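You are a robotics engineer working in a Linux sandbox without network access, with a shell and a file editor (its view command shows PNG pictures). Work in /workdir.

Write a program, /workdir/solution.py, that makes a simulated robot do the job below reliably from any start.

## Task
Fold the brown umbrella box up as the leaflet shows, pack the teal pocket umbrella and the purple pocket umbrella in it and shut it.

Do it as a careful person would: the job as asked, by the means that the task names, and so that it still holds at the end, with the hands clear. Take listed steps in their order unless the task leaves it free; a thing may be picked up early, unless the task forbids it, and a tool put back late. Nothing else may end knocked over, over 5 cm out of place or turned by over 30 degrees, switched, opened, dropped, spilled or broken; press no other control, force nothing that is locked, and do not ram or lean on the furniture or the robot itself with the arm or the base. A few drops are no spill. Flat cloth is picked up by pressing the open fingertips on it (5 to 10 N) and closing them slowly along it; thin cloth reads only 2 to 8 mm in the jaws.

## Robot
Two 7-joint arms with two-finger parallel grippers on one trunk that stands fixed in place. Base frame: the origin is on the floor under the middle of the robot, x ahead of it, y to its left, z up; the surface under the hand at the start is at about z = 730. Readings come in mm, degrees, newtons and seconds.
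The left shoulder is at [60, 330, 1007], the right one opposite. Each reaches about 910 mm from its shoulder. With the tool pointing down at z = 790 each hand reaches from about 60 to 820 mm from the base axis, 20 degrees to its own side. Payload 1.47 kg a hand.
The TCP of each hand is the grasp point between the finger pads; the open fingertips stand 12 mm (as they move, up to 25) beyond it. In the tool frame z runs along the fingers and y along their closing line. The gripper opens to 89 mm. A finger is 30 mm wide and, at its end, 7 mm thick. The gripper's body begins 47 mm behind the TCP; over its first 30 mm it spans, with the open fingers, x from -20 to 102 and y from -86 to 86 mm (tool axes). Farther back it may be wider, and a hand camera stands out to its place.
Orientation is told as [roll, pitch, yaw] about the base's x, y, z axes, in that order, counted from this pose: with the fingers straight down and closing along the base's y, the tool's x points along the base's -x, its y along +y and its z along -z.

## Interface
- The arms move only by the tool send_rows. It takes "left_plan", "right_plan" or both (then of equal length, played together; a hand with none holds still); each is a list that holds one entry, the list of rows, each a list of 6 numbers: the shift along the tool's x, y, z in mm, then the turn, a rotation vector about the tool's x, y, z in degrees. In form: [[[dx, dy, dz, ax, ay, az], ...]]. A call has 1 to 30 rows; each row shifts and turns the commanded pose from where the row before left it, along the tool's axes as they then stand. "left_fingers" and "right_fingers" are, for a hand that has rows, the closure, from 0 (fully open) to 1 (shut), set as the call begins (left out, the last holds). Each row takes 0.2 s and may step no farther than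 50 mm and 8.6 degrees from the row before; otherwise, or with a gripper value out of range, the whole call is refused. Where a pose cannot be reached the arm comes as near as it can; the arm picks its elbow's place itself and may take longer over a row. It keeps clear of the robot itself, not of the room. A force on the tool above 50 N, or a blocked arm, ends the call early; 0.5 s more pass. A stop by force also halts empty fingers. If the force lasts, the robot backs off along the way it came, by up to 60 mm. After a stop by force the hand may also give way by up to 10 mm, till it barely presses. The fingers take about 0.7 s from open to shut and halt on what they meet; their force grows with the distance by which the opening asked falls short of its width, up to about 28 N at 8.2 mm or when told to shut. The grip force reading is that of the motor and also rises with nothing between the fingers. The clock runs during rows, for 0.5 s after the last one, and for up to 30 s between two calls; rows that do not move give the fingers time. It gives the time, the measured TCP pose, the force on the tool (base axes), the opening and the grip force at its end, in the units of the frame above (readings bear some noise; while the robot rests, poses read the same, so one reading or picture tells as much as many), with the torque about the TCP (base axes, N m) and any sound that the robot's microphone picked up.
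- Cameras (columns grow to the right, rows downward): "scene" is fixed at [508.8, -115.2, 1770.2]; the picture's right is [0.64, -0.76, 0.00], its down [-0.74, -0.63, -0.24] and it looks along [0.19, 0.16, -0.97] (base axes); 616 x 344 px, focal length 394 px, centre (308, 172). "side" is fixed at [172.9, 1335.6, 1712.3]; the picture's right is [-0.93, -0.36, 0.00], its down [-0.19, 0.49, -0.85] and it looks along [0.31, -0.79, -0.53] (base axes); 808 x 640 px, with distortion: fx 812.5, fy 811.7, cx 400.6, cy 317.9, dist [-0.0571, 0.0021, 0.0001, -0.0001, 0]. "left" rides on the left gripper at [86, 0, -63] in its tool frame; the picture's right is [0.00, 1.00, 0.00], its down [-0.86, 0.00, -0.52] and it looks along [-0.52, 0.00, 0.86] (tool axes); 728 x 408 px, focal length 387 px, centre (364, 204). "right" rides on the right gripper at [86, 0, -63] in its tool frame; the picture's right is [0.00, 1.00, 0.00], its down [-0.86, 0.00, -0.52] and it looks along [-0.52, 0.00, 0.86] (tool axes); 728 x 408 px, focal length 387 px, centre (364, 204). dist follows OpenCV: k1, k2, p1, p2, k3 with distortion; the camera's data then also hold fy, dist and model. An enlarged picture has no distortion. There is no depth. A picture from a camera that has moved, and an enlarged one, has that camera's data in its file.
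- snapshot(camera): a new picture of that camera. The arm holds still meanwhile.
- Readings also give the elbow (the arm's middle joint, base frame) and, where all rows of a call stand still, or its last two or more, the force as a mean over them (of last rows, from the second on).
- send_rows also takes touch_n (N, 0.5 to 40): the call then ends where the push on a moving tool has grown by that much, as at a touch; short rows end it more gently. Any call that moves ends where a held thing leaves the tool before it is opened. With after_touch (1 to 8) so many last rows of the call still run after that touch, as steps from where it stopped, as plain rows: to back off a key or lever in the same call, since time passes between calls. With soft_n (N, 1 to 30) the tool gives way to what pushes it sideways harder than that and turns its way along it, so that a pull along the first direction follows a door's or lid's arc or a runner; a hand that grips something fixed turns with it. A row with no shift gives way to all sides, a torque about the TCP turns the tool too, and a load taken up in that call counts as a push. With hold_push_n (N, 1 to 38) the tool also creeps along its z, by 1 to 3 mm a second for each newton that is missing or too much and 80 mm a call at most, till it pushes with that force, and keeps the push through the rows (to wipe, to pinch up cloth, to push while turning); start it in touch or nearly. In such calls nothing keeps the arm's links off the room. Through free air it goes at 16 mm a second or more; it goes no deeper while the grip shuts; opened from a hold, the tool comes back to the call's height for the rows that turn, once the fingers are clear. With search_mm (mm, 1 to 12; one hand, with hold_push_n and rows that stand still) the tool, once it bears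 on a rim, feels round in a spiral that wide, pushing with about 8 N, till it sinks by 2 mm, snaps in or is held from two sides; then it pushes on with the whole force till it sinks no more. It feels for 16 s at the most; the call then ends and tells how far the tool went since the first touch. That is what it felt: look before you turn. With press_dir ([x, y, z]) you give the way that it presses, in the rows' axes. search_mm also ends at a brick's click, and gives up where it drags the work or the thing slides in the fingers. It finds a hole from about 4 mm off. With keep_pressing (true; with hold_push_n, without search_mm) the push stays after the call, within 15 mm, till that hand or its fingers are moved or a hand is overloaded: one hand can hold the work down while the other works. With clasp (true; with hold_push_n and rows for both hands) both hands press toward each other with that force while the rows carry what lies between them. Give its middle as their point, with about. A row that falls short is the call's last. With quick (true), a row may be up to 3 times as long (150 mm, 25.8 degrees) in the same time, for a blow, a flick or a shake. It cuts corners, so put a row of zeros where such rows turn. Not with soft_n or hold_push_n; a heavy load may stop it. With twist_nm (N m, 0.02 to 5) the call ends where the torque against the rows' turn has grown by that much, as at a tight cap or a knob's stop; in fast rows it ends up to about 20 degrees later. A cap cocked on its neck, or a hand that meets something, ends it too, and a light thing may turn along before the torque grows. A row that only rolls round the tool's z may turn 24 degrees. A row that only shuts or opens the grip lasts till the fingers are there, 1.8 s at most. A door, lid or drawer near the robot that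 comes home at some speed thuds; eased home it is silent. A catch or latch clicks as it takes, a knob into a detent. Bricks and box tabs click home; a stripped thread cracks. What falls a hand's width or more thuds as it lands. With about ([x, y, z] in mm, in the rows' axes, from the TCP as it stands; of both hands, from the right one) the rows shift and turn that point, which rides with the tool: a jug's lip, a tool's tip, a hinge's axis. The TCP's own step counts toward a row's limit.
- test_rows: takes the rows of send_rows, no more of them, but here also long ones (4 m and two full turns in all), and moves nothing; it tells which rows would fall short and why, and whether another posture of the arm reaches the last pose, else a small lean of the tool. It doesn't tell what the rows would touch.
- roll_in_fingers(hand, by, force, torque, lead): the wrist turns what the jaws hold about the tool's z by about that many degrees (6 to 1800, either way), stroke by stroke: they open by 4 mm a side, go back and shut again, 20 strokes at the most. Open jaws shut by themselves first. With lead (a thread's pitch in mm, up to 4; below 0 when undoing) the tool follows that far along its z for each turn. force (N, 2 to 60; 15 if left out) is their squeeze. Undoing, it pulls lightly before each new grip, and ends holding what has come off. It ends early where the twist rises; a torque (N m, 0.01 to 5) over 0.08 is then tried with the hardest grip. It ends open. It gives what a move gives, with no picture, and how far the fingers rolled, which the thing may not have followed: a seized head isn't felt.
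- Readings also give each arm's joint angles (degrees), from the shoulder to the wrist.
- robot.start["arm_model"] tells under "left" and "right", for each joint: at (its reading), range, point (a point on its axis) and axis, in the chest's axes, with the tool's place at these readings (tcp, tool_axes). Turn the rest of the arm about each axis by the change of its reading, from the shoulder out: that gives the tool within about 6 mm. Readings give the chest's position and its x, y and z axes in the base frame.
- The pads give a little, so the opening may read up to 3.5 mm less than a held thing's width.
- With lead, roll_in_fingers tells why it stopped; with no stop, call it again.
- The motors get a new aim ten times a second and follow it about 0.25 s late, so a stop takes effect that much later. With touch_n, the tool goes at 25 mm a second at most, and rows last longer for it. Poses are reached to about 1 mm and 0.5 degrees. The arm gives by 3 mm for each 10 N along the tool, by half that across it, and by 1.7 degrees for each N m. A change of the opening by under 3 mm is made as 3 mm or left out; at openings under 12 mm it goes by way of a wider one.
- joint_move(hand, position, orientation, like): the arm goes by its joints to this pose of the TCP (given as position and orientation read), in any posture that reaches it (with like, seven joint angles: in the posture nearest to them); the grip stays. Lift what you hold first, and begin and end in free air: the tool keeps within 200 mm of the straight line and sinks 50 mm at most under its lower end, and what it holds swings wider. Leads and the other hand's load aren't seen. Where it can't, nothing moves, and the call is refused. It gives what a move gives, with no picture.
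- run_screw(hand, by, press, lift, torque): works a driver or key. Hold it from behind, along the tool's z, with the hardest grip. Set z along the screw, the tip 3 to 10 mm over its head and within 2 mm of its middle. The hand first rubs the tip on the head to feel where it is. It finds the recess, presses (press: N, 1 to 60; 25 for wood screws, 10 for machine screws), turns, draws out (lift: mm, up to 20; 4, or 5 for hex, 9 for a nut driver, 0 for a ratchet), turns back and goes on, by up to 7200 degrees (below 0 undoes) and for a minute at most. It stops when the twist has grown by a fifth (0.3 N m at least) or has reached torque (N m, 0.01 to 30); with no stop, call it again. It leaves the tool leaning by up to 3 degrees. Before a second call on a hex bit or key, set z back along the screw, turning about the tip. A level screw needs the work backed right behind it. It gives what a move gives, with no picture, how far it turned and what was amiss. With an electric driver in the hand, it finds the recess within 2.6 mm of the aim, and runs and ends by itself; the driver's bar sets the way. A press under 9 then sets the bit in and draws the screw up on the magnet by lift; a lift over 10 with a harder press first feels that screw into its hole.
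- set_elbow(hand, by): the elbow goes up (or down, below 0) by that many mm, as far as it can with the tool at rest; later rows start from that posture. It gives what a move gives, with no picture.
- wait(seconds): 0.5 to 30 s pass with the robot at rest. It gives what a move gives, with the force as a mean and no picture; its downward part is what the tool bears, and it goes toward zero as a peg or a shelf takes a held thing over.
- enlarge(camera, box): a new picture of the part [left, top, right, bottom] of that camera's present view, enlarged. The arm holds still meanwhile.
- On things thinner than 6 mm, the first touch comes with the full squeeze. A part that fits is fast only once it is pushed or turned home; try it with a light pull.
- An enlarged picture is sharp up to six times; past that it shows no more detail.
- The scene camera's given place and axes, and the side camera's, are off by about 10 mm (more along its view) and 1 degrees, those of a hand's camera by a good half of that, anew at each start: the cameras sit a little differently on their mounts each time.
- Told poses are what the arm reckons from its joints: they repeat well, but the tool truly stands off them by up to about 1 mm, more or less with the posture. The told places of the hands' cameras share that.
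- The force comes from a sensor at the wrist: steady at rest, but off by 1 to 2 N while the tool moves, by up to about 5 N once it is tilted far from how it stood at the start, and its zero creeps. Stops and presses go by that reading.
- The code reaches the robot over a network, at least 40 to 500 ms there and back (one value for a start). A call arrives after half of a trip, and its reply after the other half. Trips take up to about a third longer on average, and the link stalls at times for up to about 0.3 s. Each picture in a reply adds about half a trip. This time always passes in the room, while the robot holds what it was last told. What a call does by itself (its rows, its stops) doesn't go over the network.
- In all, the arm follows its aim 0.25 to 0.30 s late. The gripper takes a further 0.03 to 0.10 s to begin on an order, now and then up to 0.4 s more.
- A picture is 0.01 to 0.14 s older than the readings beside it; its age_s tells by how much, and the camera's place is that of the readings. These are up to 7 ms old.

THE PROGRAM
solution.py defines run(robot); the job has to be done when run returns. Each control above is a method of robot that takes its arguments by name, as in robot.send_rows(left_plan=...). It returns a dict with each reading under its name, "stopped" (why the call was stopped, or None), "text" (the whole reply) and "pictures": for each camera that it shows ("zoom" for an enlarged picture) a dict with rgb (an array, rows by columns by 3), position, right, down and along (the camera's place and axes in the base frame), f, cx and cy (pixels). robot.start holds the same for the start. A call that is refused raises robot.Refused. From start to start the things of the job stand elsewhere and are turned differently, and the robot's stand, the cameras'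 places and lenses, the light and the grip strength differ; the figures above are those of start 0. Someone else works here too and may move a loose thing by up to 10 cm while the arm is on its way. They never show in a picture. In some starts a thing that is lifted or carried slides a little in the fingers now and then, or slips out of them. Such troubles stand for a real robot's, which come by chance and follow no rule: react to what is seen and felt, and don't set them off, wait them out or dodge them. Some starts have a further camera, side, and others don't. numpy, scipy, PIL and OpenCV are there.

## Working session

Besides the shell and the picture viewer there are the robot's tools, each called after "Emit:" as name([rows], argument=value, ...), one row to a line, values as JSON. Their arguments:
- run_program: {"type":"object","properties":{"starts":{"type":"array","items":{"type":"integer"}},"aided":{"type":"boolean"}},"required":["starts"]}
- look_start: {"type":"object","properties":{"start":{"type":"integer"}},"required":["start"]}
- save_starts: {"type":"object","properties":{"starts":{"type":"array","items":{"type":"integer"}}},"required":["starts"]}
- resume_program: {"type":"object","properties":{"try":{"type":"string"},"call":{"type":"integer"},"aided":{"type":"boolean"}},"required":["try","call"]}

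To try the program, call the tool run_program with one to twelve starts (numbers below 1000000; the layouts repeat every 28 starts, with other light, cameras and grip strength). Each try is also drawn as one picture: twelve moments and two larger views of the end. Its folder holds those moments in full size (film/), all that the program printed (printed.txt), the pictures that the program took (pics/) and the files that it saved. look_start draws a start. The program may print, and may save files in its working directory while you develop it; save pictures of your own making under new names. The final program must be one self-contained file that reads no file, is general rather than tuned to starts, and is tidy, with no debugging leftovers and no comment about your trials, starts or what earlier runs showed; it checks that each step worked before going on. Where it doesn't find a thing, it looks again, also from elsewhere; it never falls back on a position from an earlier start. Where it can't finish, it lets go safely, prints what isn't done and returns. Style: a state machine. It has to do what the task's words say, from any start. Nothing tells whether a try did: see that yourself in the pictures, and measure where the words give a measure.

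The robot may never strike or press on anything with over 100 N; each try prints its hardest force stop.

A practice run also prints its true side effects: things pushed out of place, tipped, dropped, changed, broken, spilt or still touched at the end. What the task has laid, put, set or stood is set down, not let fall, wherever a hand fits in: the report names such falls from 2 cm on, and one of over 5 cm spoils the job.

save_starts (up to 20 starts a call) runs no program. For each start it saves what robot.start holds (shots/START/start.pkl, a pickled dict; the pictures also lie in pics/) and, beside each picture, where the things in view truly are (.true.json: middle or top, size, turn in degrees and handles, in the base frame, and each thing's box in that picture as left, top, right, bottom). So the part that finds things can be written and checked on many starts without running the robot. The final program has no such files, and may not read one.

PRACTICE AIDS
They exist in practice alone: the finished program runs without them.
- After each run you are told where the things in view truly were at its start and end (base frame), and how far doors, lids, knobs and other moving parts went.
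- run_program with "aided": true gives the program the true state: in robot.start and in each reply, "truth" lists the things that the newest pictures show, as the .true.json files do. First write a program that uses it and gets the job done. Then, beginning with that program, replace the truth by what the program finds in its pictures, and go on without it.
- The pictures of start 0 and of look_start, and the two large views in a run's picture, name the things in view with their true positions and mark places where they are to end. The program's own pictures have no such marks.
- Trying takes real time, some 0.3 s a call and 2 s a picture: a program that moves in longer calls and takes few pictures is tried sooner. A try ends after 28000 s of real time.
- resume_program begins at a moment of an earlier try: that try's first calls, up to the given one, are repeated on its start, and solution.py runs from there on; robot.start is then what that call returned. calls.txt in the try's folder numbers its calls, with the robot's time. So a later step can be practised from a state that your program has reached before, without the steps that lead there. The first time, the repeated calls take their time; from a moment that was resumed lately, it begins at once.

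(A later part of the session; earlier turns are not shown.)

```bash
cd /workdir; cat src/c_vision.py
```

```text
# ---------------------------------------------------------------- seeing

# Colours as (log red/green, log green/blue); the things' are counted from the table's.
TABLE_COLOUR = np.array([-0.12, 0.11])
COLOURS = {'card': (0.27, 0.18), 'teal': (-0.48, -0.12), 'purple': (0.38, -0.56)}


class View:
    """A picture, its camera and how much each pixel looks like the table or a thing."""

    def __init__(self, picture, mount):
        self.f = picture['f']
        self.centre = np.array([picture['cx'], picture['cy']]) - 0.5
        self.position = np.array(picture['position'], float)
        self.axes = Rotation.from_matrix(np.array([picture[k] for k in ('right', 'down', 'along')]).T).as_matrix()
        self.mount = mount
        smooth = cv2.GaussianBlur(picture['rgb'].astype(np.float32), (0, 0), 0.9) + 4
        self.grey = smooth.mean(axis=2)
        self.size = np.array(self.grey.shape[::-1])
        colour = np.log(smooth[..., :2] / smooth[..., 1:])
        table = TABLE_COLOUR
        for width in (0.13, 0.08, 0.05):
            near = (np.linalg.norm(colour - table, axis=2) < width) & (self.grey > 70)
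            if near.mean() > 0.01:
                table = np.median(colour[near], axis=0)
        self.colour = (colour - table).astype(np.float32)
        bright = np.percentile(self.grey[near], 80) if near.any() else 150
        self.table = (np.linalg.norm(self.colour, axis=2) < 0.085) & (self.grey > 0.36 * bright)
        self.card = self.mask('card')
        self.evidence = np.where(self.card, 1, np.where(self.table, -1, -0.15)).astype(np.float32)

    def likeness(self, thing):
        """0 on the table, about 1 on the thing."""
        colour = np.array(COLOURS[thing], np.float32)
        return self.colour @ colour / (colour @ colour)

    def mask(self, thing):
        colour = np.array(COLOURS[thing], np.float32)
        along = self.likeness(thing)
        across = np.abs(self.colour @ colour[::-1].dot(np.diag([1, -1])) / (colour @ colour))
        return (along > 0.6) & (along < 2.6) & (across < 0.4 * along) & (self.grey > 22)

    def camera(self, mount=None):
        mount = self.mount if mount is None else mount
        return self.position + self.axes @ mount[:3], self.axes @ turned(mount[3:])

    def pixels(self, points, mount=None):
        position, axes = self.camera(mount)
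        local = (points - position) @ axes
        depth = np.where(local[..., 2:] > 10, local[..., 2:], np.nan)
        return self.centre + self.f * local[..., :2] / depth

    def on_plane(self, pixels, z):
        position, axes = self.camera()
        rays = np.c_[(pixels - self.centre) / self.f, np.ones(len(pixels))] @ axes.T
        return position + rays * (z - position[2]) / rays[:, 2:]

    def inside(self, pixels, margin=0):
        return ((pixels >= margin) & (pixels <= self.size - 1 - margin)).all(axis=-1)

    def sample(self, image, pixels):
        pixels = np.nan_to_num(pixels, nan=-9.0)
        return map_coordinates(image.astype(np.float32), [pixels[..., 1], pixels[..., 0]], order=1, cval=0)

    def drawn(self, solids):
        """The pixels that convex solids, given by their corners' pixels, cover."""
        image = np.zeros(self.grey.shape, np.uint8)
        for corners in solids:
            if np.isfinite(corners).all():
                cv2.fillConvexPoly(image, cv2.convexHull(np.round(corners * 8).astype(np.int32)), 1, shift=3)
        return image


def outline(view, solids):
    """Points on the silhouette, each a share of the way between two corners, with the outward normal."""
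    first, second, share, normals, offset = [], [], [], [], 0
    for corners in solids:
        if np.isfinite(corners).all():
            hull = cv2.convexHull(corners.astype(np.float32), returnPoints=False)[:, 0]
            for i, j in zip(hull, np.roll(hull, -1)):
                step = corners[j] - corners[i]
                count = int(min(np.linalg.norm(step), 3000) / 6)
                if count:
                    first += [offset + i] * count
                    second += [offset + j] * count
                    share += list((np.arange(count) + 0.5) / count)
                    normals += [np.array([step[1], -step[0]]) / np.linalg.norm(step)] * count
        offset += len(corners)
    first, second = np.array(first, int), np.array(second, int)
    share, normals = np.array(share).reshape(-1, 1), np.array(normals).reshape(-1, 2)
    corners = np.vstack(solids)
    points = corners[first] * (1 - share) + corners[second] * share
    covered = view.drawn(solids)
    keep = view.inside(points, 6)
    for distance in (2.5, 6):
        keep &= view.sample(covered, points + distance * normals) < 0.1
    return first[keep], second[keep], share[keep], normals[keep], points[keep]


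def nearest_edges(view, points, normals, reach):
    """How far along each normal the card gives way to the table (nan where it doesn't),
    and whether the picture there tells either way."""
    steps = np.arange(-reach - 4, reach + 5)
    lines = points[:, None] + steps[None, :, None] * normals[:, None]
    level = view.sample(view.likeness('card'), lines) - 0.5
    body, table = view.sample(view.card, lines) > 0.5, view.sample(view.table, lines) > 0.5
    before, after = level[:, 4:-4], level[:, 5:-3]
    edge = (before > 0) & (after <= 0) & (body[:, 1:-7] | body[:, 2:-6]) & table[:, 8:]
    offsets = np.where(edge, steps[4:-4] + before / np.maximum(before - after, 1e-6), np.inf)
    offsets = offsets[np.arange(len(points)), np.abs(offsets).argmin(axis=1)]
    telling = table[:, reach] | (body[:, reach + 8] & body[:, reach]) | (np.abs(offsets) < 3)
    return np.where(np.isfinite(offsets), offsets, np.nan), telling


def fit(views, project, start, spread, reaches=(24, 16, 10, 6, 4)):
    """Move a model's parameters till its silhouette lies on the card's.

    project(parameters, view) gives the pixels of the solids' corners. Returns the parameters, their
    uncertainty, and for each view the share of its outline that agrees.
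    """
    start, spread = np.array(start, float), np.array(spread, float)
    x = start.copy()
    for reach in reaches:
        slopes, misses, agreement = [], [], []
        for view in views:
            solids = project(x, view)
            first, second, share, normals, points = outline(view, solids)
            offsets, telling = nearest_edges(view, points, normals, reach)
            agreement.append((np.abs(offsets) < 2.5).sum() / max(telling.sum(), 20))
            shifts = [np.vstack(project(x + change, view)) - np.vstack(solids) for change in np.eye(len(x)) * 0.01]
            slope = np.array([((d[first] * (1 - share) + d[second] * share) * normals).sum(axis=1) for d in shifts]).T / 0.01
            found = np.isfinite(offsets) & np.isfinite(slope).all(axis=1)
            slopes.append(slope[found])
            misses.append(offsets[found])
        slope, miss = np.vstack(slopes), np.concatenate(misses)
        step = np.zeros(len(x))
        for width in (reach, reach / 2, reach / 4, reach / 5):
            weight = 0.2 / (1 + ((miss - slope @ step) / width) ** 2) ** 2
            information = slope.T @ (slope * weight[:, None]) + np.diag(spread ** -2)
            step = np.linalg.solve(information, slope.T @ (miss * weight) + (start - x) / spread ** 2)
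        x += step
    return x, np.sqrt(np.diag(np.linalg.inv(information))), np.array(agreement)


def search_box(views, folds, around, span, turn):
    """The place near a given one where most of the model lies on card and least of it on the table."""
    cell, storey, size = 5, 15, 62
    steps = span // cell
    axis = np.arange(-steps - size, steps + size + 1) * cell
    points = box_points(folds)
    layers = np.round(np.maximum(points[:, 2], 0) / storey).astype(int)
    grid = np.stack(np.meshgrid(axis, axis, np.arange(layers.max() + 1) * storey, indexing='ij'), -1) + around[:3]
    evidence = sum(view.sample(view.evidence, view.pixels(grid)) for view in views)
    windows = sliding_window_view(evidence, (2 * steps + 1,) * 2, axis=(0, 1))
    found = []
    for yaw in around[3] + np.arange(-turn, turn + 1, 3):
        i, j, _ = np.round(points @ about_z(yaw).T / cell).astype(int).T + size
        score = windows[i, j, layers].sum(axis=0)
        shift = (np.array(np.unravel_index(score.argmax(), score.shape)) - steps) * cell
        found.append((score.max(), *(around[:2] + shift), around[2], yaw))
    return np.array(max(found)[1:])


def fit_box(views, place, folds, loose):
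    """The box's place and its loose folds, and whether the pictures bear them out."""
    def project(x, view):
        solids = box_solids({**folds, **dict(zip(loose, x[3:]))})
        return [view.pixels(placed(solid, [x[0], x[1], place[2], x[2]])) for solid in solids]

    start = [*place[[0, 1, 3]], *(folds[name] for name in loose)]
    x, doubt, agreement = fit(views, project, start, [15, 15, 5] + [8] * len(loose))
    sure = agreement.min() > 0.7 and (doubt[:3] < (1.5, 1.5, 0.8)).all()
    return np.array([x[0], x[1], place[2], x[2]]), dict(zip(loose, x[3:])), sure


def calibrate(views, place):
    """The flat blank's place and how each hand's camera truly sits, from views by hand."""
    solids = box_solids({})
    offset = {id(view): 4 + 6 * k for k, hand in enumerate(HANDS) for view in views[hand]}

    def project(x, view):
        mount = x[offset[id(view)]:][:6]
        return [view.pixels(placed(solid, x[:4]), mount) for solid in solids]

    x, _, agreement = fit(views['left'] + views['right'], project, [*place, *np.zeros(12)],
                          [20, 20, 1, 5] + [5, 5, 9, 0.7, 0.7, 0.7] * 2, (36, 30, 24, 18, 12, 12, 8, 8, 6, 4, 4))
    return x[:4], {'left': x[4:10], 'right': x[10:]}, agreement.min() > 0.75


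def fold_scores(views, place, folds, name, angles):
    """How well the silhouette fits the pictures for each angle of one fold."""
    scores = []
    for angle in angles:
        solids = [placed(solid, place) for solid in box_solids({**folds, name: angle})]
        scores.append(sum((view.drawn([view.pixels(s) for s in solids]) * view.evidence).sum() for view in views))
    return np.array(scores)


def find_table_edge(views, z):
    """The table's near edge as (x where y = 0, direction of its inward normal), or None."""
    rims = []
    for view in views:
        table = cv2.morphologyEx(view.table.astype(np.uint8), cv2.MORPH_OPEN, np.ones((9, 9), np.uint8))
        for contour in cv2.findContours(table, cv2.RETR_EXTERNAL, cv2.CHAIN_APPROX_NONE)[0]:
            pixels = contour[:, 0].astype(float)
            if cv2.contourArea(contour) > 4000:
                rims.append(view.on_plane(pixels[view.inside(pixels, 3)], z)[:, :2])
    rim = np.vstack(rims + [np.zeros((0, 2))])
    rim = rim[(np.abs(rim[:, 1]) < 500) & (rim[:, 0] > 100) & (rim[:, 0] < 700)]
    found = [(0, 0, 0)]
    for angle in np.arange(-20, 20.1, 0.5):
        counts, borders = np.histogram(rim @ heading(angle), np.arange(100, 600, 2))
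        counts = np.convolve(counts, [1, 1, 1], 'same') - 0.5 * np.cumsum(np.r_[np.zeros(5), counts[:-5]])
        found.append((counts.max(), (borders[counts.argmax()] + 1) / heading(angle)[0], angle))
    count, x, angle = max(found)
    return np.array([x, angle]) if count > 150 else None


def find_umbrella(view, colour, floor):
    """An umbrella lying at the height floor, as (x, y, floor, direction of its handle), or None.

    Its sleeve gives the middle line; the band and the dark handle along that line give the rest.
    """
    mask = cv2.morphologyEx(view.mask(colour).astype(np.uint8), cv2.MORPH_OPEN, np.ones((5, 5), np.uint8))
    count, labels, stats, _ = cv2.connectedComponentsWithStats(mask)
    pieces = []
    for label in 1 + np.argsort(-stats[1:, cv2.CC_STAT_AREA])[:4]:
        if stats[label, cv2.CC_STAT_AREA] > 60:
            pixels = cv2.convexHull(np.argwhere(labels == label)[:, ::-1].astype(np.float32))[:, 0]
            pieces.append(np.float32(view.on_plane(pixels, floor + 14)[:, :2]))
    along = np.arange(-130, 130.1, 0.5)
    sleeve = np.select([along < -62, along < -18, along < -2, along < 55.5, along < 78], [0, 1, -1, 1, -1])[60:-60]
    handle = np.select([along < -92, along < 58, along < 78], [-1, 0, 1])[60:-60] / 3
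    bare = ~(view.table | view.card)
    found = [(0, None)]
    for pair in combinations(pieces, 2):
        centre, sizes, angle = cv2.minAreaRect(np.vstack(pair))
        if not (36 < min(sizes) < 58 and 100 < max(sizes) < 175):
            continue
        middles = [np.array(cv2.minAreaRect(piece)[0]) for piece in pair]
        angle += 90 * (sizes[1] > sizes[0])
        if np.abs((middles[0] - middles[1]) @ heading(angle + 90)) > 12:
            continue
        for yaw in (angle, angle + 180):
            place = np.array([*centre, floor, yaw])
            line = view.pixels(placed([(s, 0, 27.5) for s in along], place))
            seen = (np.clip(view.sample(view.likeness(colour), line), 0.2, 0.8) - 0.5) / 0.3 * view.inside(line)
            score = (np.correlate(seen, sleeve, 'valid') + np.correlate(view.sample(bare, line), handle, 'valid')) / 300
            place[:2] += heading(yaw) * (score.argmax() - 60) * 0.5
            found.append((score.max(), place))
    score, place = max(found, key=lambda entry: entry[0])
    return place if score > 0.6 else None
```

```bash
cd /workdir; cat src/d_arms.py
```

```text
# ---------------------------------------------------------------- moving

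# A pose is [x, y, z, tilt about x, tilt about y, yaw] of the TCP. The yaw isn't wrapped: the left wrist
# winds from 0 up to about 300, the right one down to about -300.
DOWN = np.diag([-1.0, 1.0, -1.0])
OPEN, TIP = 88.8, 24.0


def tool_axes(pose):
    return turned([pose[3], pose[4], 0]) @ about_z(pose[5]) @ DOWN


def tip_length(gap):
    """How far the fingertips stand beyond the TCP at an opening."""
    return np.sqrt(55.0 ** 2 - (gap / 2 - 8.94) ** 2) - 30.04


def upright(position, yaw):
    return np.array([*position, 0, 0, yaw], float)


def shifted(pose, shift):
    return pose + np.r_[shift, 0, 0, 0]


def mid_winding(hand, position):
    """The yaw, in the hand's own sense, at which the wrist's last joint is in the middle of its range."""
    return 180 + np.degrees(np.arctan2(SIGN[hand] * position[1] - 330, position[0] - 60))


def spare_reach(hand, pose):
    """Below 0 where an upright pose near the table is too far or too wound up."""
    stretch = np.hypot(pose[0] - 60, SIGN[hand] * pose[1] - 330)
    return min(700 - stretch, 3 * (mid_winding(hand, pose) + 172 - SIGN[hand] * pose[5]))


class Arms:
    """Both hands: where they are told to be, and what they last read."""

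    def __init__(self, robot):
        self.robot, self.reading = robot, robot.start
        self.aim = {hand: self.pose(hand) for hand in HANDS}
        self.heard = ''

    def pose(self, hand):
        turn = Rotation.from_euler('xyz', self.reading[hand + '_orientation'], degrees=True).as_matrix()
        tilt = np.cross(UP, turn[:, 2])
        tilt *= np.degrees(1 / np.sinc(np.arccos(min(turn[2, 2], 1)) / np.pi))
        flat = turned(-tilt) @ turn
        position = self.reading[hand + '_position']
        wound = SIGN[hand] * (mid_winding(hand, position) + self.reading[hand + '_joint angles'][6])
        return np.array([*position, *tilt[:2], wound + wrapped(np.degrees(np.arctan2(flat[1, 0], flat[0, 0])) - wound)])

    def place_of(self, hand, point=(0, 0, TIP)):
        pose = self.pose(hand)
        return pose[:3] + tool_axes(pose) @ point

    def force(self, hand):
        return np.array(self.reading.get(hand + '_mean force', self.reading[hand + '_ft_force']))

    def gap(self, hand):
        return self.reading[hand + '_finger_gap']

    def adopt(self, *hands):
        """Take the measured poses as the aims, after calls that change these by themselves."""
        for hand in hands:
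            self.aim[hand] = self.pose(hand)

    def note(self, reading):
        self.reading = reading
        self.heard += reading.get('heard', '')

    def wait(self, seconds):
        self.note(self.robot.wait(seconds=seconds))

    def steps(self, paths, step, turn):
        """The aims of all rows, the hands' waypoints being reached together."""
        aims = {hand: [self.aim[hand]] for hand in paths}
        for k in range(max(map(len, paths.values()))):
            legs = {hand: path[min(k, len(path) - 1)] - aims[hand][-1] for hand, path in paths.items()}
            count = max(max(np.linalg.norm(leg[:3]) / step, np.linalg.norm(leg[3:]) / turn, 1) for leg in legs.values())
            shares = np.linspace(0, 1, int(np.ceil(count)) + 1)[1:]
            for hand, leg in legs.items():
                aims[hand] += list(aims[hand][-1] + np.outer(shares, leg))
        return {hand: rest[1:] for hand, rest in aims.items()}

    @staticmethod
    def rows(aims):
        rows = []
        for start, end in zip(aims, aims[1:]):
            back = tool_axes(start).T
            turn = Rotation.from_matrix(back @ tool_axes(end)).as_rotvec(degrees=True)
            rows.append(np.r_[back @ (end[:3] - start[:3]), turn].tolist())
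        return rows

    def move_both(self, paths, gaps=None, step=45, turn=7.5, **options):
        """Go through waypoints, given by hand. Returns whether a touch ended the move."""
        aims = self.steps({hand: np.reshape(path, (-1, 6)) for hand, path in paths.items()}, step, turn)
        options.update({hand + '_fingers': float(np.clip(1 - gap / OPEN, 0, 1)) for hand, gap in (gaps or {}).items()})
        while any(aims.values()):
            parts = {hand: [self.aim[hand]] + rest[:30] for hand, rest in aims.items()}
            plans = {hand + '_plan': [self.rows(part)] for hand, part in parts.items()}
            self.note(self.robot.send_rows(**plans, **options))
            stopped, done = self.reading['stopped'] or '', 30
            self.aim.update({hand: part[-1] for hand, part in parts.items()})
            if stopped:
                self.adopt(*HANDS)
                row = re.search(r'row (\d+)', stopped)
                done = int(row.group(1)) if row else 1
            if "on the row's line" in stopped:
                for hand, part in parts.items():
                    leg = part[done] - part[done - 1]
                    share = (self.aim[hand] - part[done - 1])[:3] @ leg[:3] / max(leg[:3] @ leg[:3], 1e-6)
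                    self.aim[hand] = part[done - 1] + np.r_[leg[:3] * share, 0, 0, 0]
                return True
            if stopped and 'held thing left' not in stopped:
                raise Trouble(stopped)
            if any('out of reach' in key for key in self.reading):
                self.adopt(*HANDS)
                raise Trouble('a pose is out of reach')
            if stopped:
                rest = {hand: rest[done - 1:] for hand, rest in aims.items()}
                aims = self.steps(rest, step, turn)
            else:
                aims = {hand: rest[30:] for hand, rest in aims.items()}
        return False

    def move(self, hand, path, gap=None, **options):
        return self.move_both({hand: path}, None if gap is None else {hand: gap}, **options)

    def grip(self, hand, gap, rows=3):
        self.move(hand, [self.aim[hand]] * rows, gap)
        return self.gap(hand)

    def press(self, hand, path, force):
        """Bear straight down through a path, and keep doing so."""
        down = (tool_axes(self.aim[hand]).T @ -UP).tolist()
        self.move(hand, path, hold_push_n=force, press_dir=down, keep_pressing=True)

    def lift(self, hand, height):
        self.move(hand, [shifted(self.aim[hand], UP * height)] * 2)
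```

```bash
cd /workdir; cat src/e_job.py
```

```text
# ---------------------------------------------------------------- the job

UMBRELLAS = ('teal', 'purple')
CLEAR = 75
LOCKED = {'front wall': 90, 'wall top': 90, 'inner wall': 90, 'left side': 90, 'right side': 90,
          'left front ear': 90, 'right front ear': 90}


class Workplace:
    """What is known of the table, the box and the umbrellas, and the looks that keep it so."""

    def __init__(self, robot):
        self.robot, self.arms = robot, Arms(robot)
        self.mounts = {camera: np.zeros(6) for camera in (*HANDS, 'scene')}
        self.box = np.array([550.0, 0.0, 730.0, 0.0])
        self.folds = dict.fromkeys(PANELS, 0.0)
        self.locked = False
        self.lid_side = 0
        self.edge = None
        self.umbrellas = {}

    def at(self, u, v, z, yaw, lean=(0, 0), point=(0, 0, TIP)):
        """The pose that puts a point of the tool at a place in the box frame, the hand leaning toward (u, v)."""
        tilt = about_z(self.box[3]) @ (-lean[1], lean[0], 0)
        pose = np.r_[placed((u, v, z), self.box), tilt[:2], self.box[3] + yaw]
        return shifted(pose, -tool_axes(pose) @ point)

    def where(self, hand, point=(0, 0, TIP)):
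        return within(self.arms.place_of(hand, point), self.box)

    def easy_yaw(self, hand, u, v):
        """Camera outward, or as near to it as the wrist winds."""
        s = SIGN[hand]
        wanted = 270 * s - 90 * self.lid_side
        limit = mid_winding(hand, placed((u, v, 0), self.box)) + 164
        return s * min(s * wanted, limit - s * self.box[3])

    def lookout(self, hand, higher=0):
        """Where a hand waits, with its camera on the box."""
        s = SIGN[hand]
        if not self.lid_side:
            u, v, z = 30, 135 * s, 165
        elif s == self.lid_side:
            u, v, z = 215, 0, 195
        else:
            u, v, z = -100, 0, 165
        return self.at(u, v, z + higher, self.easy_yaw(hand, u, v))

    def park(self, *hands, higher=0):
        self.arms.move_both({hand: [self.lookout(hand, higher)] * 2 for hand in hands}, dict.fromkeys(hands, OPEN))

    def view(self, camera):
        return View(self.robot.snapshot(camera=camera)['pictures'][camera], self.mounts[camera])

    def loose(self):
        return [name for name, angle in self.folds.items() if angle and not (self.locked and name in LOCKED)]

    def refit(self, views):
        place, folds, sure = fit_box(views, self.box, self.folds, self.loose())
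        if sure:
            self.box = place
            self.folds.update(folds)
        return sure

    def find_box(self):
        """Look with both hands clear; search wider and from higher up if the box isn't where it was."""
        for higher in (0, 110, 0, 60, 160, 0):
            before = self.box
            self.park(*HANDS, higher=higher)
            views = [self.view(hand) for hand in HANDS]
            if not self.refit(views):
                self.box = search_box(views, self.folds, before, 150, 45)
                if not self.refit(views):
                    self.box = before
                    continue
            if not higher and np.abs(self.box - before).max() < 25:
                return views
        raise Trouble('the box was not found')

    def check_box(self, hand, leeway=8):
        """One more look by a free hand, just before it sets to work."""
        before = self.box
        if not self.refit([self.view(hand)]) or np.abs(self.box - before).max() > leeway:
            raise Trouble('the box is not where it was')

    def find_umbrella(self, colour):
        """Look from above where the umbrella was, then round about."""
        last = self.umbrellas.get(colour, self.box + (0, 280 if colour == 'teal' else -280, 0, 0))
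        spots = [(last, 175), (last, 300), (None, 300)] + [(np.array([500, y]), 330) for y in (330, -330, 100, -100)]
        for spot, height in spots:
            if spot is None:
                spot = find_umbrella(self.view('scene'), colour, self.box[2])
            if spot is not None:
                found = self.look_down(colour, spot, height)
                if found is not None and (height > 200 or np.abs(found - spot)[:2].max() > 40):
                    found = self.look_down(colour, found, 175)
                if found is not None:
                    self.umbrellas[colour] = found
                    return found
        raise Trouble(f'the {colour} umbrella was not found')

    def hand_for(self, place):
        middle = placed((60, 0, 0), self.box)[1] if self.lid_side else self.box[1]
        return 'left' if place[1] > middle else 'right'

    def look_down(self, colour, spot, height):
        hand = self.hand_for(spot)
        pose = upright((min(spot[0] + 0.15 * height - 10, 690), spot[1], self.box[2] + height + 25), 180 * SIGN[hand])
        self.arms.move_both({hand: [pose] * 2, OTHER[hand]: self.aside(OTHER[hand], pose)}, {hand: OPEN})
        return find_umbrella(self.view(hand), colour, self.box[2])

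    def aside(self, hand, other_pose):
        """A waiting place well away from the other hand."""
        pose, s = self.lookout(hand), SIGN[hand]
        pose[1] = s * max(s * pose[1], s * other_pose[1] + 260)
        return pose


class Handling(Workplace):
    """The hands' single deeds."""

    def descend(self, hand, pose, touch=4):
        if self.arms.move(hand, pose, step=5, touch_n=touch):
            raise Trouble('a finger met something on its way down')

    def feel_floor(self, hand, pose, point=(0, 0, TIP)):
        """Go down to the table or the card on it; returns the height at which it was met."""
        if not self.arms.move(hand, pose, step=4, touch_n=2.5) or self.where(hand, point)[2] > 8:
            raise Trouble('a finger did not come down where it should')
        return self.where(hand, point)[2]

    def hold(self, hand, u, v, lean):
        """Press the card to the table with shut fingers, the hand leaning out of the other's way."""
        arms, yaw = self.arms, self.easy_yaw(hand, u, v)
        corner = (15, 0, TIP)
        arms.move(hand, [self.at(u, v, z, yaw, lean) for z in (CLEAR + 25, 45)], 0)
        self.feel_floor(hand, self.at(u, v, -3, yaw, lean), corner)
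        arms.press(hand, [arms.aim[hand]] * 4, 14)
        force = arms.force(hand)
        relief = force * (1, 1, 0) * min(17 / max(force[2], 5), 1.5)
        arms.press(hand, [shifted(arms.aim[hand], relief * min(k / 3, 1)) for k in range(1, 7)], 28)

    def hold_side(self, hand):
        """Pinch a side wall upright and press its foot down."""
        arms, s = self.arms, SIGN[hand]
        arms.move(hand, [self.at(25, 103.5 * s, z, 180 * s) for z in (CLEAR + 25, 60)], 34)
        self.descend(hand, self.at(25, 103 * s, 10, 180 * s))
        arms.move(hand, [self.at(25, 101 * s, 10, 180 * s)] * 2, 14)
        self.feel_floor(hand, self.at(25, 101 * s, -3, 180 * s))
        if not 1 < arms.grip(hand, 0) < 6:
            raise Trouble('the side wall is not between the fingers')
        arms.press(hand, [arms.aim[hand]] * 5, 20)

    def let_go(self, hand, gap=None):
        arms = self.arms
        arms.adopt(hand)
        if gap is not None:
            arms.grip(hand, gap, 2)
        arms.lift(hand, CLEAR + 20 - self.where(hand)[2])
        arms.adopt(hand)

    def slide(self, hand, grip, yaw, goal, pivot, widths):
        """Pinch a standing wall at grip (u, v) and slide the box to a goal; the point at u = pivot goes straight."""
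        arms, start = self.arms, self.box
        arms.move(hand, [self.at(*grip, z, yaw) for z in (CLEAR + 25, 60)], 40)
        self.descend(hand, self.at(*grip, 17, yaw))
        if not widths[0] < arms.grip(hand, 0, 4) < widths[1]:
            raise Trouble('the wall is not between the fingers')
        path = []
        for self.box in self.way(start, goal, pivot):
            path.append(self.at(*grip, 17, yaw))
        arms.move(hand, path + path[-1:], step=25)
        self.let_go(hand, 40)

    @staticmethod
    def way(start, goal, pivot):
        ends = [np.r_[placed((pivot, 0, 0), place), place[3]] for place in (start, goal)]
        return [place - np.r_[pivot * heading(place[3]), 0, 0] for place in np.linspace(*ends, 16)]

    def fold_up(self, hand, crease, way, width, yaw, over, gap, radius):
        """Raise a flat panel by its cut edge and crease it well past upright, so that it stays up.

        A fingertip's corner slips off the edge as the panel rises. So one finger starts it, and the hand rolls
        and twists to hand it over to the other finger's side, which by then reaches below the edge.
        """
        arms, corner = self.arms, (-15, 0, tip_length(gap))

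        def pose(out, z, roll=0, twist=0):
            return self.at(*np.add(crease, np.multiply(way, out)), z, yaw - twist,
                           roll * heading(yaw - twist + 90), corner)

        def behind(angle, push=2):
            cos, sin = heading(angle)
            return pose(radius * cos + (MID - push) * sin, MID + radius * sin - (MID - push) * cos)

        arms.move(hand, [pose(width + 11, CLEAR), pose(width + 8, 40, 0, 3)], gap)
        floor = self.feel_floor(hand, pose(width + 7, -6, 0, 3), corner)
        rise = floor + (gap / 2 + 3) / 5.1
        arms.move(hand, [pose(width - 7, floor - 0.6, 0, 3)] * 2, step=6)
        arms.move(hand, [pose(width - 7, rise, -8, 3)] * 2 + [pose(width - 8, rise, -8, -3)] * 2, step=3, turn=3)
        arc = [pose(width * heading(a)[0] + MID * heading(a)[1] - (7 if a < 50 else 4),
                    min(width * heading(a)[1] - 7, radius - 2), 0, -3 * (a < 25)) for a in (20, 30, 45, 60, 75, 90)]
        arms.move(hand, arc, step=5, turn=4)
        arms.move(hand, [behind(a) for a in (*range(100, over, 10), over, over)], step=8)
        push, caught = 2, np.linalg.norm(arms.force(hand)) > 2
        for _ in range(4 * caught):
            u, v, z = self.where(hand, corner) - (*crease, MID)
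            reached = np.degrees(np.arctan2(z, np.dot((u, v), way)) + MID / radius)
            push = np.clip(push + np.radians(over - reached) * radius * 1.2 * (abs(over - reached) > 1), 0, 8)
            arms.move(hand, [behind(over, push)] * 7, step=5)
        back = [behind(a, 0) for a in range(over - 10, 89, -15)]
        arms.move(hand, back + [pose(22, radius + 2), pose(22, CLEAR)], step=20)
        return caught

    def fold_ear(self, hand, end, over):
        """Sweep an ear (end: -1 front, 1 back) round its upright crease with shut fingers."""
        arms, s = self.arms, SIGN[hand]
        corners = np.array([(i * u, j * v) for u, v in ((6.1, 15), (13.2, 8)) for i in (1, -1) for j in (1, -1)])

        def pose(angle, away=0, z=22):
            along, normal = heading(angle) * (end, -s), heading(angle)[::-1] * (end, s)
            weights = np.exp(-corners @ normal / 2)
            contact = weights @ corners / weights.sum()
            centre = (EAR_U * end, (SIDE_V + 2) * s) + along * (38 - 0.6 * contact @ along)
            return self.at(*centre + normal * (MID + away - (corners @ normal).min()), z, 270 * s)

        arms.move(hand, [pose(-30, 8, CLEAR), pose(-30, 8, 55)], 0)
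        self.descend(hand, pose(-30, 8))
        arms.move(hand, [pose(a) for a in (*range(-15, over, 15), over, over)], step=10)
        arms.wait(4)
        arms.move(hand, [pose(a, 2) for a in range(over - 15, 89, -20)] + [pose(85, 3), pose(85, 3, CLEAR)], step=20)

    def true_up_side(self, hand):
        s = SIGN[hand]
        path = [(122, CLEAR), (120, 28), (100, 28), (100, 28), (100, 28), (115, 28), (115, CLEAR)]
        self.arms.move(hand, [self.at(0, s * v, z, 270 * s, point=(-15, 0, TIP)) for v, z in path], 0, step=15)

    def roll_front(self, hand):
        """Raise the front panels by the edge that overhangs the table, and roll them in over the ears."""
        arms, s, holder = self.arms, SIGN[hand], OTHER[hand]

        def pose(u, z):
            return self.at(u, 25 * s, z, 270 * s, (0, 10 * s))

        arms.move(hand, [pose(-182, CLEAR + 15), pose(-178, 35)], 0)
        self.descend(hand, pose(-176, -16))
        box, held = self.box, arms.place_of(holder)
        arc = [pose(-WALL_U - 10.7 - heading(a) @ (89.4, MID), 89.4 * heading(a)[1] - 16)
               for a in (0, 0, 5, 10, 15, 20, 30, 45, 60, 75, 90)]
        arms.move(hand, arc, step=7)
        path = [(-52, 73), (-37, 72), (-30, 61), (-28, 49), (-27, 39), (-30, 30)]
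        arms.move(hand, [pose(*p) for p in path for _ in range(3)], step=6)
        self.box = box + np.r_[(arms.place_of(holder) - held)[:2], 0, 0]
        arms.move(hand, [pose(*p) for p in ((-34, 24), (-38, 18), (-42, 13), (-45, 10)) for _ in range(3)], step=6)
        arms.wait(5)
        arms.move(hand, [pose(-35, 12), pose(-25, 30), pose(-25, CLEAR + 5)], step=10)

    def lock_front(self, hand):
        """Gather the rolled walls between the jaws, squeeze them home and press the tabs into their slots.

        The tabs scrape over the base and the pads' friction holds them down on it. So the hand leans in
        before it squeezes and straightens as it does, which lifts the inner wall.
        """
        arms, s = self.arms, SIGN[hand]

        def pose(inner, z, gap, lean=0):
            return self.at(inner - gap / 2, 28 * s, z, 270 * s, (lean, 0), (0, 0, tip_length(gap)))

        arms.move(hand, [pose(-70, CLEAR + 5, 50)] * 2, 50)
        arms.move(hand, [pose(*p, 50) for p in ((-67, 60), (-50, 54), (-42, 44), (-41, 35), (-41, 35))], step=4)
        for inner, z, gap in ((-41, 33, 40), (-40, 30, 31)):
            arms.move(hand, [pose(inner, z, gap)] * 2, gap)
        arms.move(hand, [pose(-39, 22, 31), pose(-41, 15, 31, 4)], step=3, turn=2)
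        for _ in range(3):
            arms.move(hand, [pose(-43, 8.5, 31, 9)] * 3, 31, step=3, turn=2)
            arms.move(hand, [pose(-49, 9, 22, 9)] * 2, 0)
            arms.move(hand, [pose(-57, 9.5, 14, 0), pose(-60, 9.5, 10, -2)] + [pose(-60, 9.5, 10, 0)] * 5, step=2, turn=1.5)
            if arms.gap(hand) < 14:
                break
        arms.move(hand, [pose(-43, 10, 40)] * 3, 40)
        arms.move(hand, [pose(-43, 60, 40), self.at(-62, 40 * s, 62, 270 * s)], step=25)
        arms.grip(hand, 0, 4)
        arms.move(hand, self.at(-62, 40 * s, 35, 270 * s), step=4, touch_n=20)
        arms.move(hand, [self.at(-62, 40 * s, 65, 270 * s), self.at(-62, 70 * s, 90, 270 * s)])

    def lift_lid(self, hand):
        """Tip the lid up by its flap, far enough for a finger to get under it afterwards."""
        arms, s = self.arms, SIGN[hand]

        def pose(angle, z=7):
            cos, sin = heading(angle)
            return self.at(WALL_U + 166 * cos - (z - MID) * sin, 0, MID + 166 * sin + (z - MID) * cos, 90 * s, (-angle, 0))

        arms.move(hand, [pose(0, CLEAR + 15), pose(0, 48)], 30)
        self.descend(hand, pose(0))
        if not 1 < arms.grip(hand, 0) < 6:
            raise Trouble('the flap is not between the fingers')
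        arms.move(hand, [pose(a) for a in range(5, 41, 5)], step=13)
        arms.wait(3)
        arms.move(hand, [pose(a) for a in (35, 30, 25, 20)], step=20)
        arms.grip(hand, 30, 2)
        arms.move(hand, pose(20, 60))

    def against_lid(self, hand, u, z):
        return self.at(u, 0, z, 180 * SIGN[hand], point=(-15, 0, TIP))

    def crank(self, hand, angles):
        """Poses that push back wall and lid up as one, by the lid's far edge."""
        return [self.against_lid(hand, WALL_U - 1 + heading(a) @ (167.3, MID), 167.3 * heading(a)[1] - 20) for a in angles]

    def grasp(self, colour):
        """Take an umbrella by its middle and lift it a little; returns the hand and its pose there."""
        arms = self.arms
        place = self.find_umbrella(colour)
        hand = self.hand_for(place)
        pose = upright(place[:3] + UP * (10 + tip_length(46)), 180 * SIGN[hand] + wrapped(place[3], 180))
        arms.move(hand, [shifted(pose, UP * z) for z in (150, 45)], 70)
        self.descend(hand, pose)
        if not 41 < arms.grip(hand, 0, 4) < 50:
            arms.grip(hand, 70)
            raise Trouble(f'the {colour} umbrella is not between the fingers')
        return hand, pose

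    def still_holding(self, hand):
        if not 41 < self.arms.gap(hand) < 50:
            raise Trouble('an umbrella slipped from the fingers')

    def set_down(self, hand, pose):
        """Lower what is held toward a pose till it rests, and open just enough to leave it."""
        arms = self.arms
        arms.move(hand, pose, step=4, touch_n=4)
        self.still_holding(hand)
        arms.grip(hand, arms.gap(hand) + 5)
        arms.move(hand, shifted(arms.aim[hand], UP * 45), step=15)

    def make_room(self, zones):
        """Put an umbrella that lies in the way of the work further out."""
        for colour in UMBRELLAS:
            if clearance(zones, self.umbrellas[colour]) < 6 and clearance(zones, self.find_umbrella(colour)) < 6:
                hand, pose = self.grasp(colour)
                goal = np.r_[self.umbrellas[colour][:3], self.edge[1]]
                while clearance(zones, goal) < 25:
                    goal[1] += 5 * SIGN[hand]
                end = upright((*goal[:2], pose[2] + 12), 180 * SIGN[hand] + goal[3])
                self.arms.move(hand, [shifted(pose, UP * 12), end], step=25)
                self.umbrellas[colour] = goal
                self.set_down(hand, shifted(end, UP * -18))
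                self.arms.lift(hand, 130)
```

```bash
cd /workdir; cat src/f_states.py; cat dev/wrap.py dev/build.py
```

```text
class Job(Handling):
    """The state machine: each state does a step and names the next one."""

    def survey(self):
        arms, start = self.arms, self.robot.start['pictures']
        first = [View(start[camera], self.mounts[camera]) for camera in self.mounts]
        self.box = search_box(first, {}, self.box, 250, 90)
        x, y, z = self.box[:3]
        views = {hand: [] for hand in HANDS}
        for dx, dy, height, yaw in ((-90, 160, 270, 5), (50, 200, 250, 180), (40, 140, 260, 270), (20, 120, 150, 270)):
            poses = {hand: [upright((x + dx, y + s * dy, z + height), s * yaw)] * 2 for hand, s in SIGN.items()}
            arms.move_both(poses, dict.fromkeys(HANDS, OPEN))
            for hand in HANDS:
                views[hand].append(self.view(hand))
        every = views['left'] + views['right']
        self.box, mounts, sure = calibrate(views, search_box(every, {}, self.box, 150, 45))
        if not sure:
            raise Trouble('the blank was not seen clearly')
        for hand in HANDS:
            self.mounts[hand][:] = mounts[hand]
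        self.edge = find_table_edge(every, self.box[2])
        if self.edge is None:
            raise Trouble('the edge of the table was not found')
        for colour in UMBRELLAS:
            seen = [place for place in (find_umbrella(view, colour, self.box[2]) for view in every) if place is not None]
            self.umbrellas[colour] = seen[0] if seen else self.find_umbrella(colour)
        return 'first_side'

    def lane(self, width):
        """The place on the table's edge, as central as may be, where a lane runs in between the umbrellas."""
        x, yaw = self.edge

        def merit(place):
            room = min(clearance([placed(patch((0, 420), (-1, 1)), place)], u) for u in self.umbrellas.values())
            return min(room, width / 2), -abs(place[1])

        return max((np.array([x - y * np.tan(np.radians(yaw)), y, self.box[2], yaw]) for y in range(-110, 111, 2)), key=merit)

    def folding_place(self):
        lane = self.lane(400)
        return np.r_[placed((np.clip(495 - lane[0], 85, 120), 0, 0), lane), lane[3]]

    def swept(self, goal, pivot):
        return [placed(np.vstack(box_solids(self.folds)), place) for place in self.way(self.box, goal, pivot)]

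    def finger_zone(self, hand, place):
        return placed(patch((-45, 45), (0, 186 * SIGN[hand])), place)

    def fold_side(self, hand):
        s = SIGN[hand]
        self.hold(OTHER[hand], 0, -45 * s, (0, -20 * s))
        self.check_box(hand)
        for _ in range(3):
            if self.fold_up(hand, (0, SIDE_V * s), (0, s), 43, 270 * s, 142, 50, 35):
                break
        else:
            raise Trouble(f'the {hand} side did not come up')
        self.folds[hand + ' side'] = 83

    def first_side(self):
        self.find_box()

        def ease(hand):
            s = SIGN[hand]
            reach = min(spare_reach(hand, self.at(0, v * s, 0, 273 * s)) for v in (90, 172))
            room = min(clearance([self.finger_zone(hand, self.box)], place) for place in self.umbrellas.values())
            return min(reach, 0), min(room, 6), reach

        self.first = hand = max(HANDS, key=ease)
        self.make_room([self.finger_zone(hand, self.box)])
        self.find_box()
        self.fold_side(hand)
        self.let_go(OTHER[hand])
        return 'to_edge'

    def to_edge(self):
        hand, goal = self.first, self.folding_place()
        self.make_room(self.swept(goal, 50) + [self.finger_zone(h, goal) for h in HANDS])
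        self.find_box()
        self.slide(hand, (0, 103 * SIGN[hand]), 180 * SIGN[hand], goal, 50, (1, 6))
        return 'second_side'

    def second_side(self):
        self.find_box()
        self.fold_side(OTHER[self.first])
        self.let_go(self.first)
        return 'ears'

    def ears(self):
        for hand in HANDS:
            s = SIGN[hand]
            self.find_box()
            self.hold(OTHER[hand], 0, -30 * s, (0, -20 * s))
            self.check_box(hand)
            self.fold_ear(hand, -1, 135)
            self.fold_ear(hand, 1, 157)
            self.true_up_side(hand)
            self.folds.update({hand + ' front ear': 77, hand + ' back ear': 89})
            self.let_go(OTHER[hand])
        return 'front'

    def front(self):
        hand = 'left'
        self.find_box()
        self.hold_side(OTHER[hand])
        self.check_box(hand)
        self.roll_front(hand)
        self.folds.update({'front wall': 52, 'wall top': 60, 'inner wall': 35})
        return 'lock'

    def lock(self):
        hand = 'left'
        self.park(hand)
        self.check_box(hand, 15)
        self.lock_front(hand)
        self.let_go(OTHER[hand], 30)
        self.folds.update(LOCKED)
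        self.locked = True
        return 'wings'

    def wings(self):
        for hand in HANDS:
            s = SIGN[hand]
            self.find_box()
            self.hold(OTHER[hand], 175, -35 * s, (0, -20 * s))
            self.check_box(hand)
            for _ in range(3):
                if self.fold_up(hand, (182, WING_V * s), (0, s), 34, 270 * s, 142, 40, 26):
                    break
            self.folds[hand + ' wing'] = 82
            self.let_go(OTHER[hand])
        return 'turn'

    def turn(self):
        for colour in UMBRELLAS:
            self.find_umbrella(colour)
        self.find_box()
        lane = self.lane(440)
        side = 1 if lane[1] >= 0 else -1
        hand = 'right' if side > 0 else 'left'
        goal = np.r_[placed((118, -112 * side, 0), lane), lane[3] + 90 * side]
        self.make_room(self.swept(goal, 100) + [placed(patch((-86, 310), (-60, 60)), goal)])
        self.find_box()
        self.slide(hand, (-63, 0), 270 * SIGN[hand], goal, 100, (7, 14))
        self.lid_side = side
        return 'flap'

    def roles(self):
        """The hand on the lid's side and the one on the tray's."""
        return HANDS[::self.lid_side]

    def flap(self):
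        hand, holder = self.roles()
        self.find_box()
        self.arms.move(hand, self.at(300, 0, 165, 180 * self.lid_side))
        self.hold(holder, 160, 0, (-20, 0))
        self.check_box(hand)
        for _ in range(3):
            if self.fold_up(hand, (FLAP_U, 0), (1, 0), 34.5, 180 * self.lid_side, 150, 50, 27):
                break
        self.folds['flap'] = 88
        self.let_go(holder)
        return 'back_wall'

    def back_wall(self):
        hand, holder = self.roles()
        self.find_box()
        self.hold(holder, -20, 0, (-25, 0))
        self.check_box(hand)
        self.lift_lid(hand)
        self.arms.move(hand, [self.against_lid(hand, u, z) for u, z in ((250, 130), (246, 40))], 0)
        self.descend(hand, self.against_lid(hand, 244, 12))
        self.arms.move(hand, self.crank(hand, (12, 16, *range(20, 91, 5))) + [self.against_lid(hand, 35, 145)] * 2, step=17)
        self.arms.wait(4)
        self.arms.move(hand, [self.against_lid(hand, u, z) for u, z in ((70, 147), (120, 150), (170, 165), (200, 195))], step=25)
        self.folds.update({'back wall': 43, 'lid': 5})
        self.let_go(holder)
        return 'pack'

    def pack(self):
        order = sorted(UMBRELLAS, key=lambda colour: -within(self.umbrellas[colour][:3], self.box)[0])
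        for colour, (entry, depth, rest) in zip(order, ((28, 18, 41), (-16, 30, -23))):
            self.find_box()
            hand, pose = self.grasp(colour)
            s = SIGN[hand]
            high = np.vstack(box_solids(self.folds))[:, 2].max() + 30 if s == self.lid_side else 72

            def inside(u, z):
                return self.at(u, 0, z, 180 * s - 90 * self.lid_side, point=(0, 0, tip_length(46)))

            above = inside(entry, high)
            self.arms.move_both({hand: [np.r_[pose[:2], above[2], pose[3:]], above, inside(entry, 66)],
                                 OTHER[hand]: self.aside(OTHER[hand], above)}, step=35)
            self.still_holding(hand)
            self.view(hand)
            self.descend(hand, inside(entry, depth))
            self.arms.move(hand, [inside(rest, depth)] * 2, step=6)
            self.set_down(hand, inside(rest, 0))
            self.arms.lift(hand, 140)
            self.view(hand)
        return 'shut'

    def shut(self):
        arms = self.arms
        hand, guide = self.roles()
        self.find_box()

        def guiding(u, z):
            return self.at(u, 0, z, -360 * self.lid_side, (-25, 0), (-15, 0, TIP))

        def on_lid(angle):
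            cos, sin = heading(angle)
            return self.against_lid(hand, WALL_U - 95 * sin + MID * cos, 44.4 + 95 * cos + MID * sin)

        arms.move_both({hand: [self.against_lid(hand, u, z) for u, z in ((245, 170), (225, 70))],
                        guide: [guiding(-90, 110), guiding(-70, 60)]}, dict.fromkeys(HANDS, 0))
        self.descend(guide, guiding(-69.5, 34))
        arms.move(hand, self.crank(hand, range(35, 91, 5)) + [on_lid(a) for a in (10, 20, 30, 40, 50, 60, 68, 68)], step=16)
        self.box = self.box + np.r_[-1.5 * heading(self.box[3]), 0, 0]
        arms.move(guide, [guiding(-73, 36), guiding(-73, 62), guiding(-54, 62), guiding(-54, 62)], step=8)
        arms.move_both({hand: [on_lid(a) for a in (72, 75, 79, 79)], guide: [guiding(-54, z) for z in (62, 60, 57, 57)]}, step=4)
        arms.move(guide, [guiding(-70, 60), guiding(-100, 75)], step=15)
        arms.move(hand, [on_lid(a) for a in (83, 87, 90, 92, 94)], step=4, touch_n=8)
        arms.wait(5)
        arms.move(hand, shifted(arms.aim[hand], UP * 10), step=3)
        arms.lift(hand, 100)
        self.folds.update({'back wall': 88, 'lid': 91})
        self.find_box()
        return 'done'

    def get_clear(self):
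        for hand in HANDS:
            self.let_go(hand, 40 if self.arms.gap(hand) > 1 else None)

    def work(self, state='survey'):
        while state != 'done':
            try:
                state = getattr(self, state)()
            except (Trouble, self.robot.Refused) as trouble:
                print(f'Not done: {state} ({trouble}).')
                self.get_clear()
                return


def run(robot):
    Job(robot).work()


# ================= development wrapper (never part of the final program)
import pickle as _pk, base64 as _b64, traceback as _tb, time as _time
np.set_printoptions(suppress=True, precision=1, linewidth=220)
_LOG = open('log.txt', 'w')
def _log(*a): print(*a, file=_LOG, flush=True)
def _f(a, n=1): return ','.join('%.*f' % (n, x) for x in np.ravel(a))
def _short(k): return {'lid': 'lid'}.get(k) or ''.join(w[0] for w in k.split()) + ('g' if 'wing' in k else '')
class _Proxy:
    def __init__(s, robot):
        s.r = robot; s.start = robot.start; s.Refused = robot.Refused; s.n = 0; s.job = None; s.T = {}; s.old = {}; s.t = 0; s.depth = 0; s.pics = []
        s.take(robot.start)
    def take(s, r):
        t = r.get('truth')
        for x in (t['things'] if isinstance(t, dict) else t or []):
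            s.T[x['name'].replace('brown umbrella box', '').replace(' pocket umbrella', '').replace('lid ', '').strip() or 'box'] = x
    def changes(s):
        N = {_short(k): int(round(v['now'])) for k, v in sorted(s.T.items()) if 'now' in v}
        for k in ('box', 'teal', 'purple'):
            if k in s.T: t = s.T[k]; N[k] = '%d,%d,%d/%d/%d' % (*t['centre'], wrapped(t['yaw'] + 90), t['tilt'])
        o = ' '.join('%s=%s' % (k, v) for k, v in N.items() if s.old.get(k, 0) != v); s.old = N
        return o
    def err(s, place, name='box'):
        if name not in s.T or place is None: return ''
        t = s.T[name]
        return 'err %s/%.1f' % (_f(about_z(-place[3])[:2, :2] @ (place[:2] - t['centre'][:2])), wrapped(place[3] - t['yaw'] - 90))
    def call(s, name, **kw):
        r = getattr(s.r, name)(**kw); s.n += 1; s.take(r); s.t = r.get('time', s.t); j = s.job
        if name == 'snapshot':
            s.pics.append(dict(n=s.n, camera=kw['camera'], picture={k: v for k, v in r['pictures'][kw['camera']].items() if k != 'rgb'}, truth=dict(s.T), state=s.state,
                               box=j.box.copy(), folds=dict(j.folds), mount=j.mounts[kw['camera']].copy(), locked=j.locked, stack=list(s.stack)))
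            cv2.imwrite('p%03d_%s.png' % (s.n, kw['camera']), r['pictures'][kw['camera']]['rgb'][..., ::-1]); _pk.dump(s.pics, open('pics.pkl', 'wb'))
            _log('   #%d pic %s %s' % (s.n, kw['camera'], s.changes()))
            return r
        o = '   #%d t%.0f' % (s.n, s.t); keep = j.arms.reading; j.arms.reading = r
        for h in HANDS:
            if h + '_plan' in kw or name == 'wait' and np.linalg.norm(j.arms.force(h)) > 1.5:
                o += ' %s %s F%s g%.0f' % (h[0].upper(), _f(j.where(h, (0, 0, tip_length(j.arms.gap(h))))), _f(about_z(-j.box[3]) @ j.arms.force(h)), j.arms.gap(h)) + ('/%.0fN' % r[h + '_finger_force'] if 'lock_front' in s.stack else '')
        j.arms.reading = keep
        if r.get('stopped'): o += ' STOP ' + ('touch' if 'as much' in r['stopped'] else 'left' if 'held thing' in r['stopped'] else r['stopped'][:90])
        o += ''.join(' [%s: %s]' % (k[:24], str(v)[:110]) for k, v in r.items() if 'heard' in k or 'out of reach' in k)
        _log(o, s.changes())
        return r
    def __getattr__(s, name): return lambda **kw: s.call(name, **kw)
def _trace(cls, name, P, after=None):
    f = getattr(cls, name)
    def g(self, *a, **k):
        _log('%s(%s)' % (name, ' '.join(x if isinstance(x, str) else _f(x, 0) for x in a if isinstance(x, (str, int, float, np.ndarray)))))
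        P.stack.append(name)
        try: out = f(self, *a, **k)
        except Trouble as e:
            if not getattr(e, 'told', 0): _log('TROUBLE in', name, e); e.told = 1
            raise
        finally: P.stack.pop()
        if after: _log('   ->', after(self, out, *a))
        return out
    setattr(cls, name, g)
def run(robot):
    P = _Proxy(robot); P.stack = []; P.state = ''; job = P.job = Job(P); saved = {}
    for name in ('find_box', 'check_box', 'hold', 'hold_side', 'let_go', 'slide', 'fold_ear', 'true_up_side', 'roll_front', 'lock_front', 'lift_lid', 'grasp', 'set_down', 'get_clear', *_TRACED):
        if hasattr(Job, name): _trace(Job, name, P)
    _trace(Job, 'fold_up', P, lambda s, o, *a: o)
    _trace(Job, 'find_umbrella', P, lambda s, o, c: '%s %s' % (o, P.err(o, c)))
    fb = fit_box
    def fb2(views, place, folds, loose):
        p, f, sure = fb(views, place, folds, loose)
        _log('   fit', _f(p), P.err(p), 'sure' if sure else 'UNSURE', _FITINFO[0], ' '.join('%s=%.0f' % (_short(k), v) + ('(%+.0f)' % (v - P.T[k]['now']) if k in P.T else '') for k, v in f.items()))
        return p, f, sure
    ft = fit; _FITINFO = ['']
    def ft2(*a):
        x, d, g = ft(*a); _FITINFO[0] = 'sd %s ag %s' % (_f(d[:3]), _f(g, 2))
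        if len(a) > 4: _log('   calib', _f(x), P.err(x[:4]), _FITINFO[0])
        return x, d, g
    globals().update(fit_box=fb2, fit=ft2)
    def state_wrapper(name):
        f = getattr(Job, name)
        def g(self):
            P.state = name; _log('==== %s call %d t%.0f cpu%.0f' % (name, P.n, P.t, _time.process_time()), 'edge', self.edge)
            d = {k: v for k, v in vars(self).items() if k not in ('robot', 'arms')}
            saved[P.n] = _pk.dumps((name, d, self.arms.aim)); _pk.dump(saved, open('states.pkl', 'wb'))
            return f(self)
        setattr(Job, name, g)
    for name in _STATES:
        if hasattr(Job, name): state_wrapper(name)
    state = 'survey'
    if _RESUME:
        P.n = _RESUME[0]; state, d, aim = _pk.loads(_b64.b64decode(_RESUME[1])); vars(job).update(d); job.arms.aim = aim or job.arms.aim
    try: job.work(state)
    except Exception: _log(_tb.format_exc()); print(_tb.format_exc()[-600:])
    P.old = {}; P.call('snapshot', camera='scene'); _log('END t%.0f' % P.t)
"""build.py final | dev | resume RUN STATE[:k]"""
import sys,os,pickle,base64,re
src=''.join(open('/workdir/src/'+f).read() for f in sorted(os.listdir('/workdir/src')) if f.endswith('.py'))
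compile(src,'solution.py','exec')
if sys.argv[1]!='final':
    resume=None
    if sys.argv[1]=='resume':
        S=pickle.load(open(f'/workdir/runs/{sys.argv[2]}/states.pkl','rb')); name,_,k=sys.argv[3].partition(':')
        n=[n for n in sorted(S) if pickle.loads(S[n])[0]==name][int(k or 0)]; resume=(n,base64.b64encode(S[n]).decode()); print('resume at call',n)
    states=sorted(set(re.findall(r"return '(\w+)'",open('/workdir/src/f_states.py').read()))|{'survey'}|set(os.environ.get('STATES','').split()))
    src+=f'\n_RESUME = {resume!r}\n_STATES = {states!r}\n_TRACED = {os.environ.get("TRACED","").split()!r}\n'+open('/workdir/dev/wrap.py').read()
compile(src,'solution.py','exec'); open('/workdir/solution.py','w').write(src)
```

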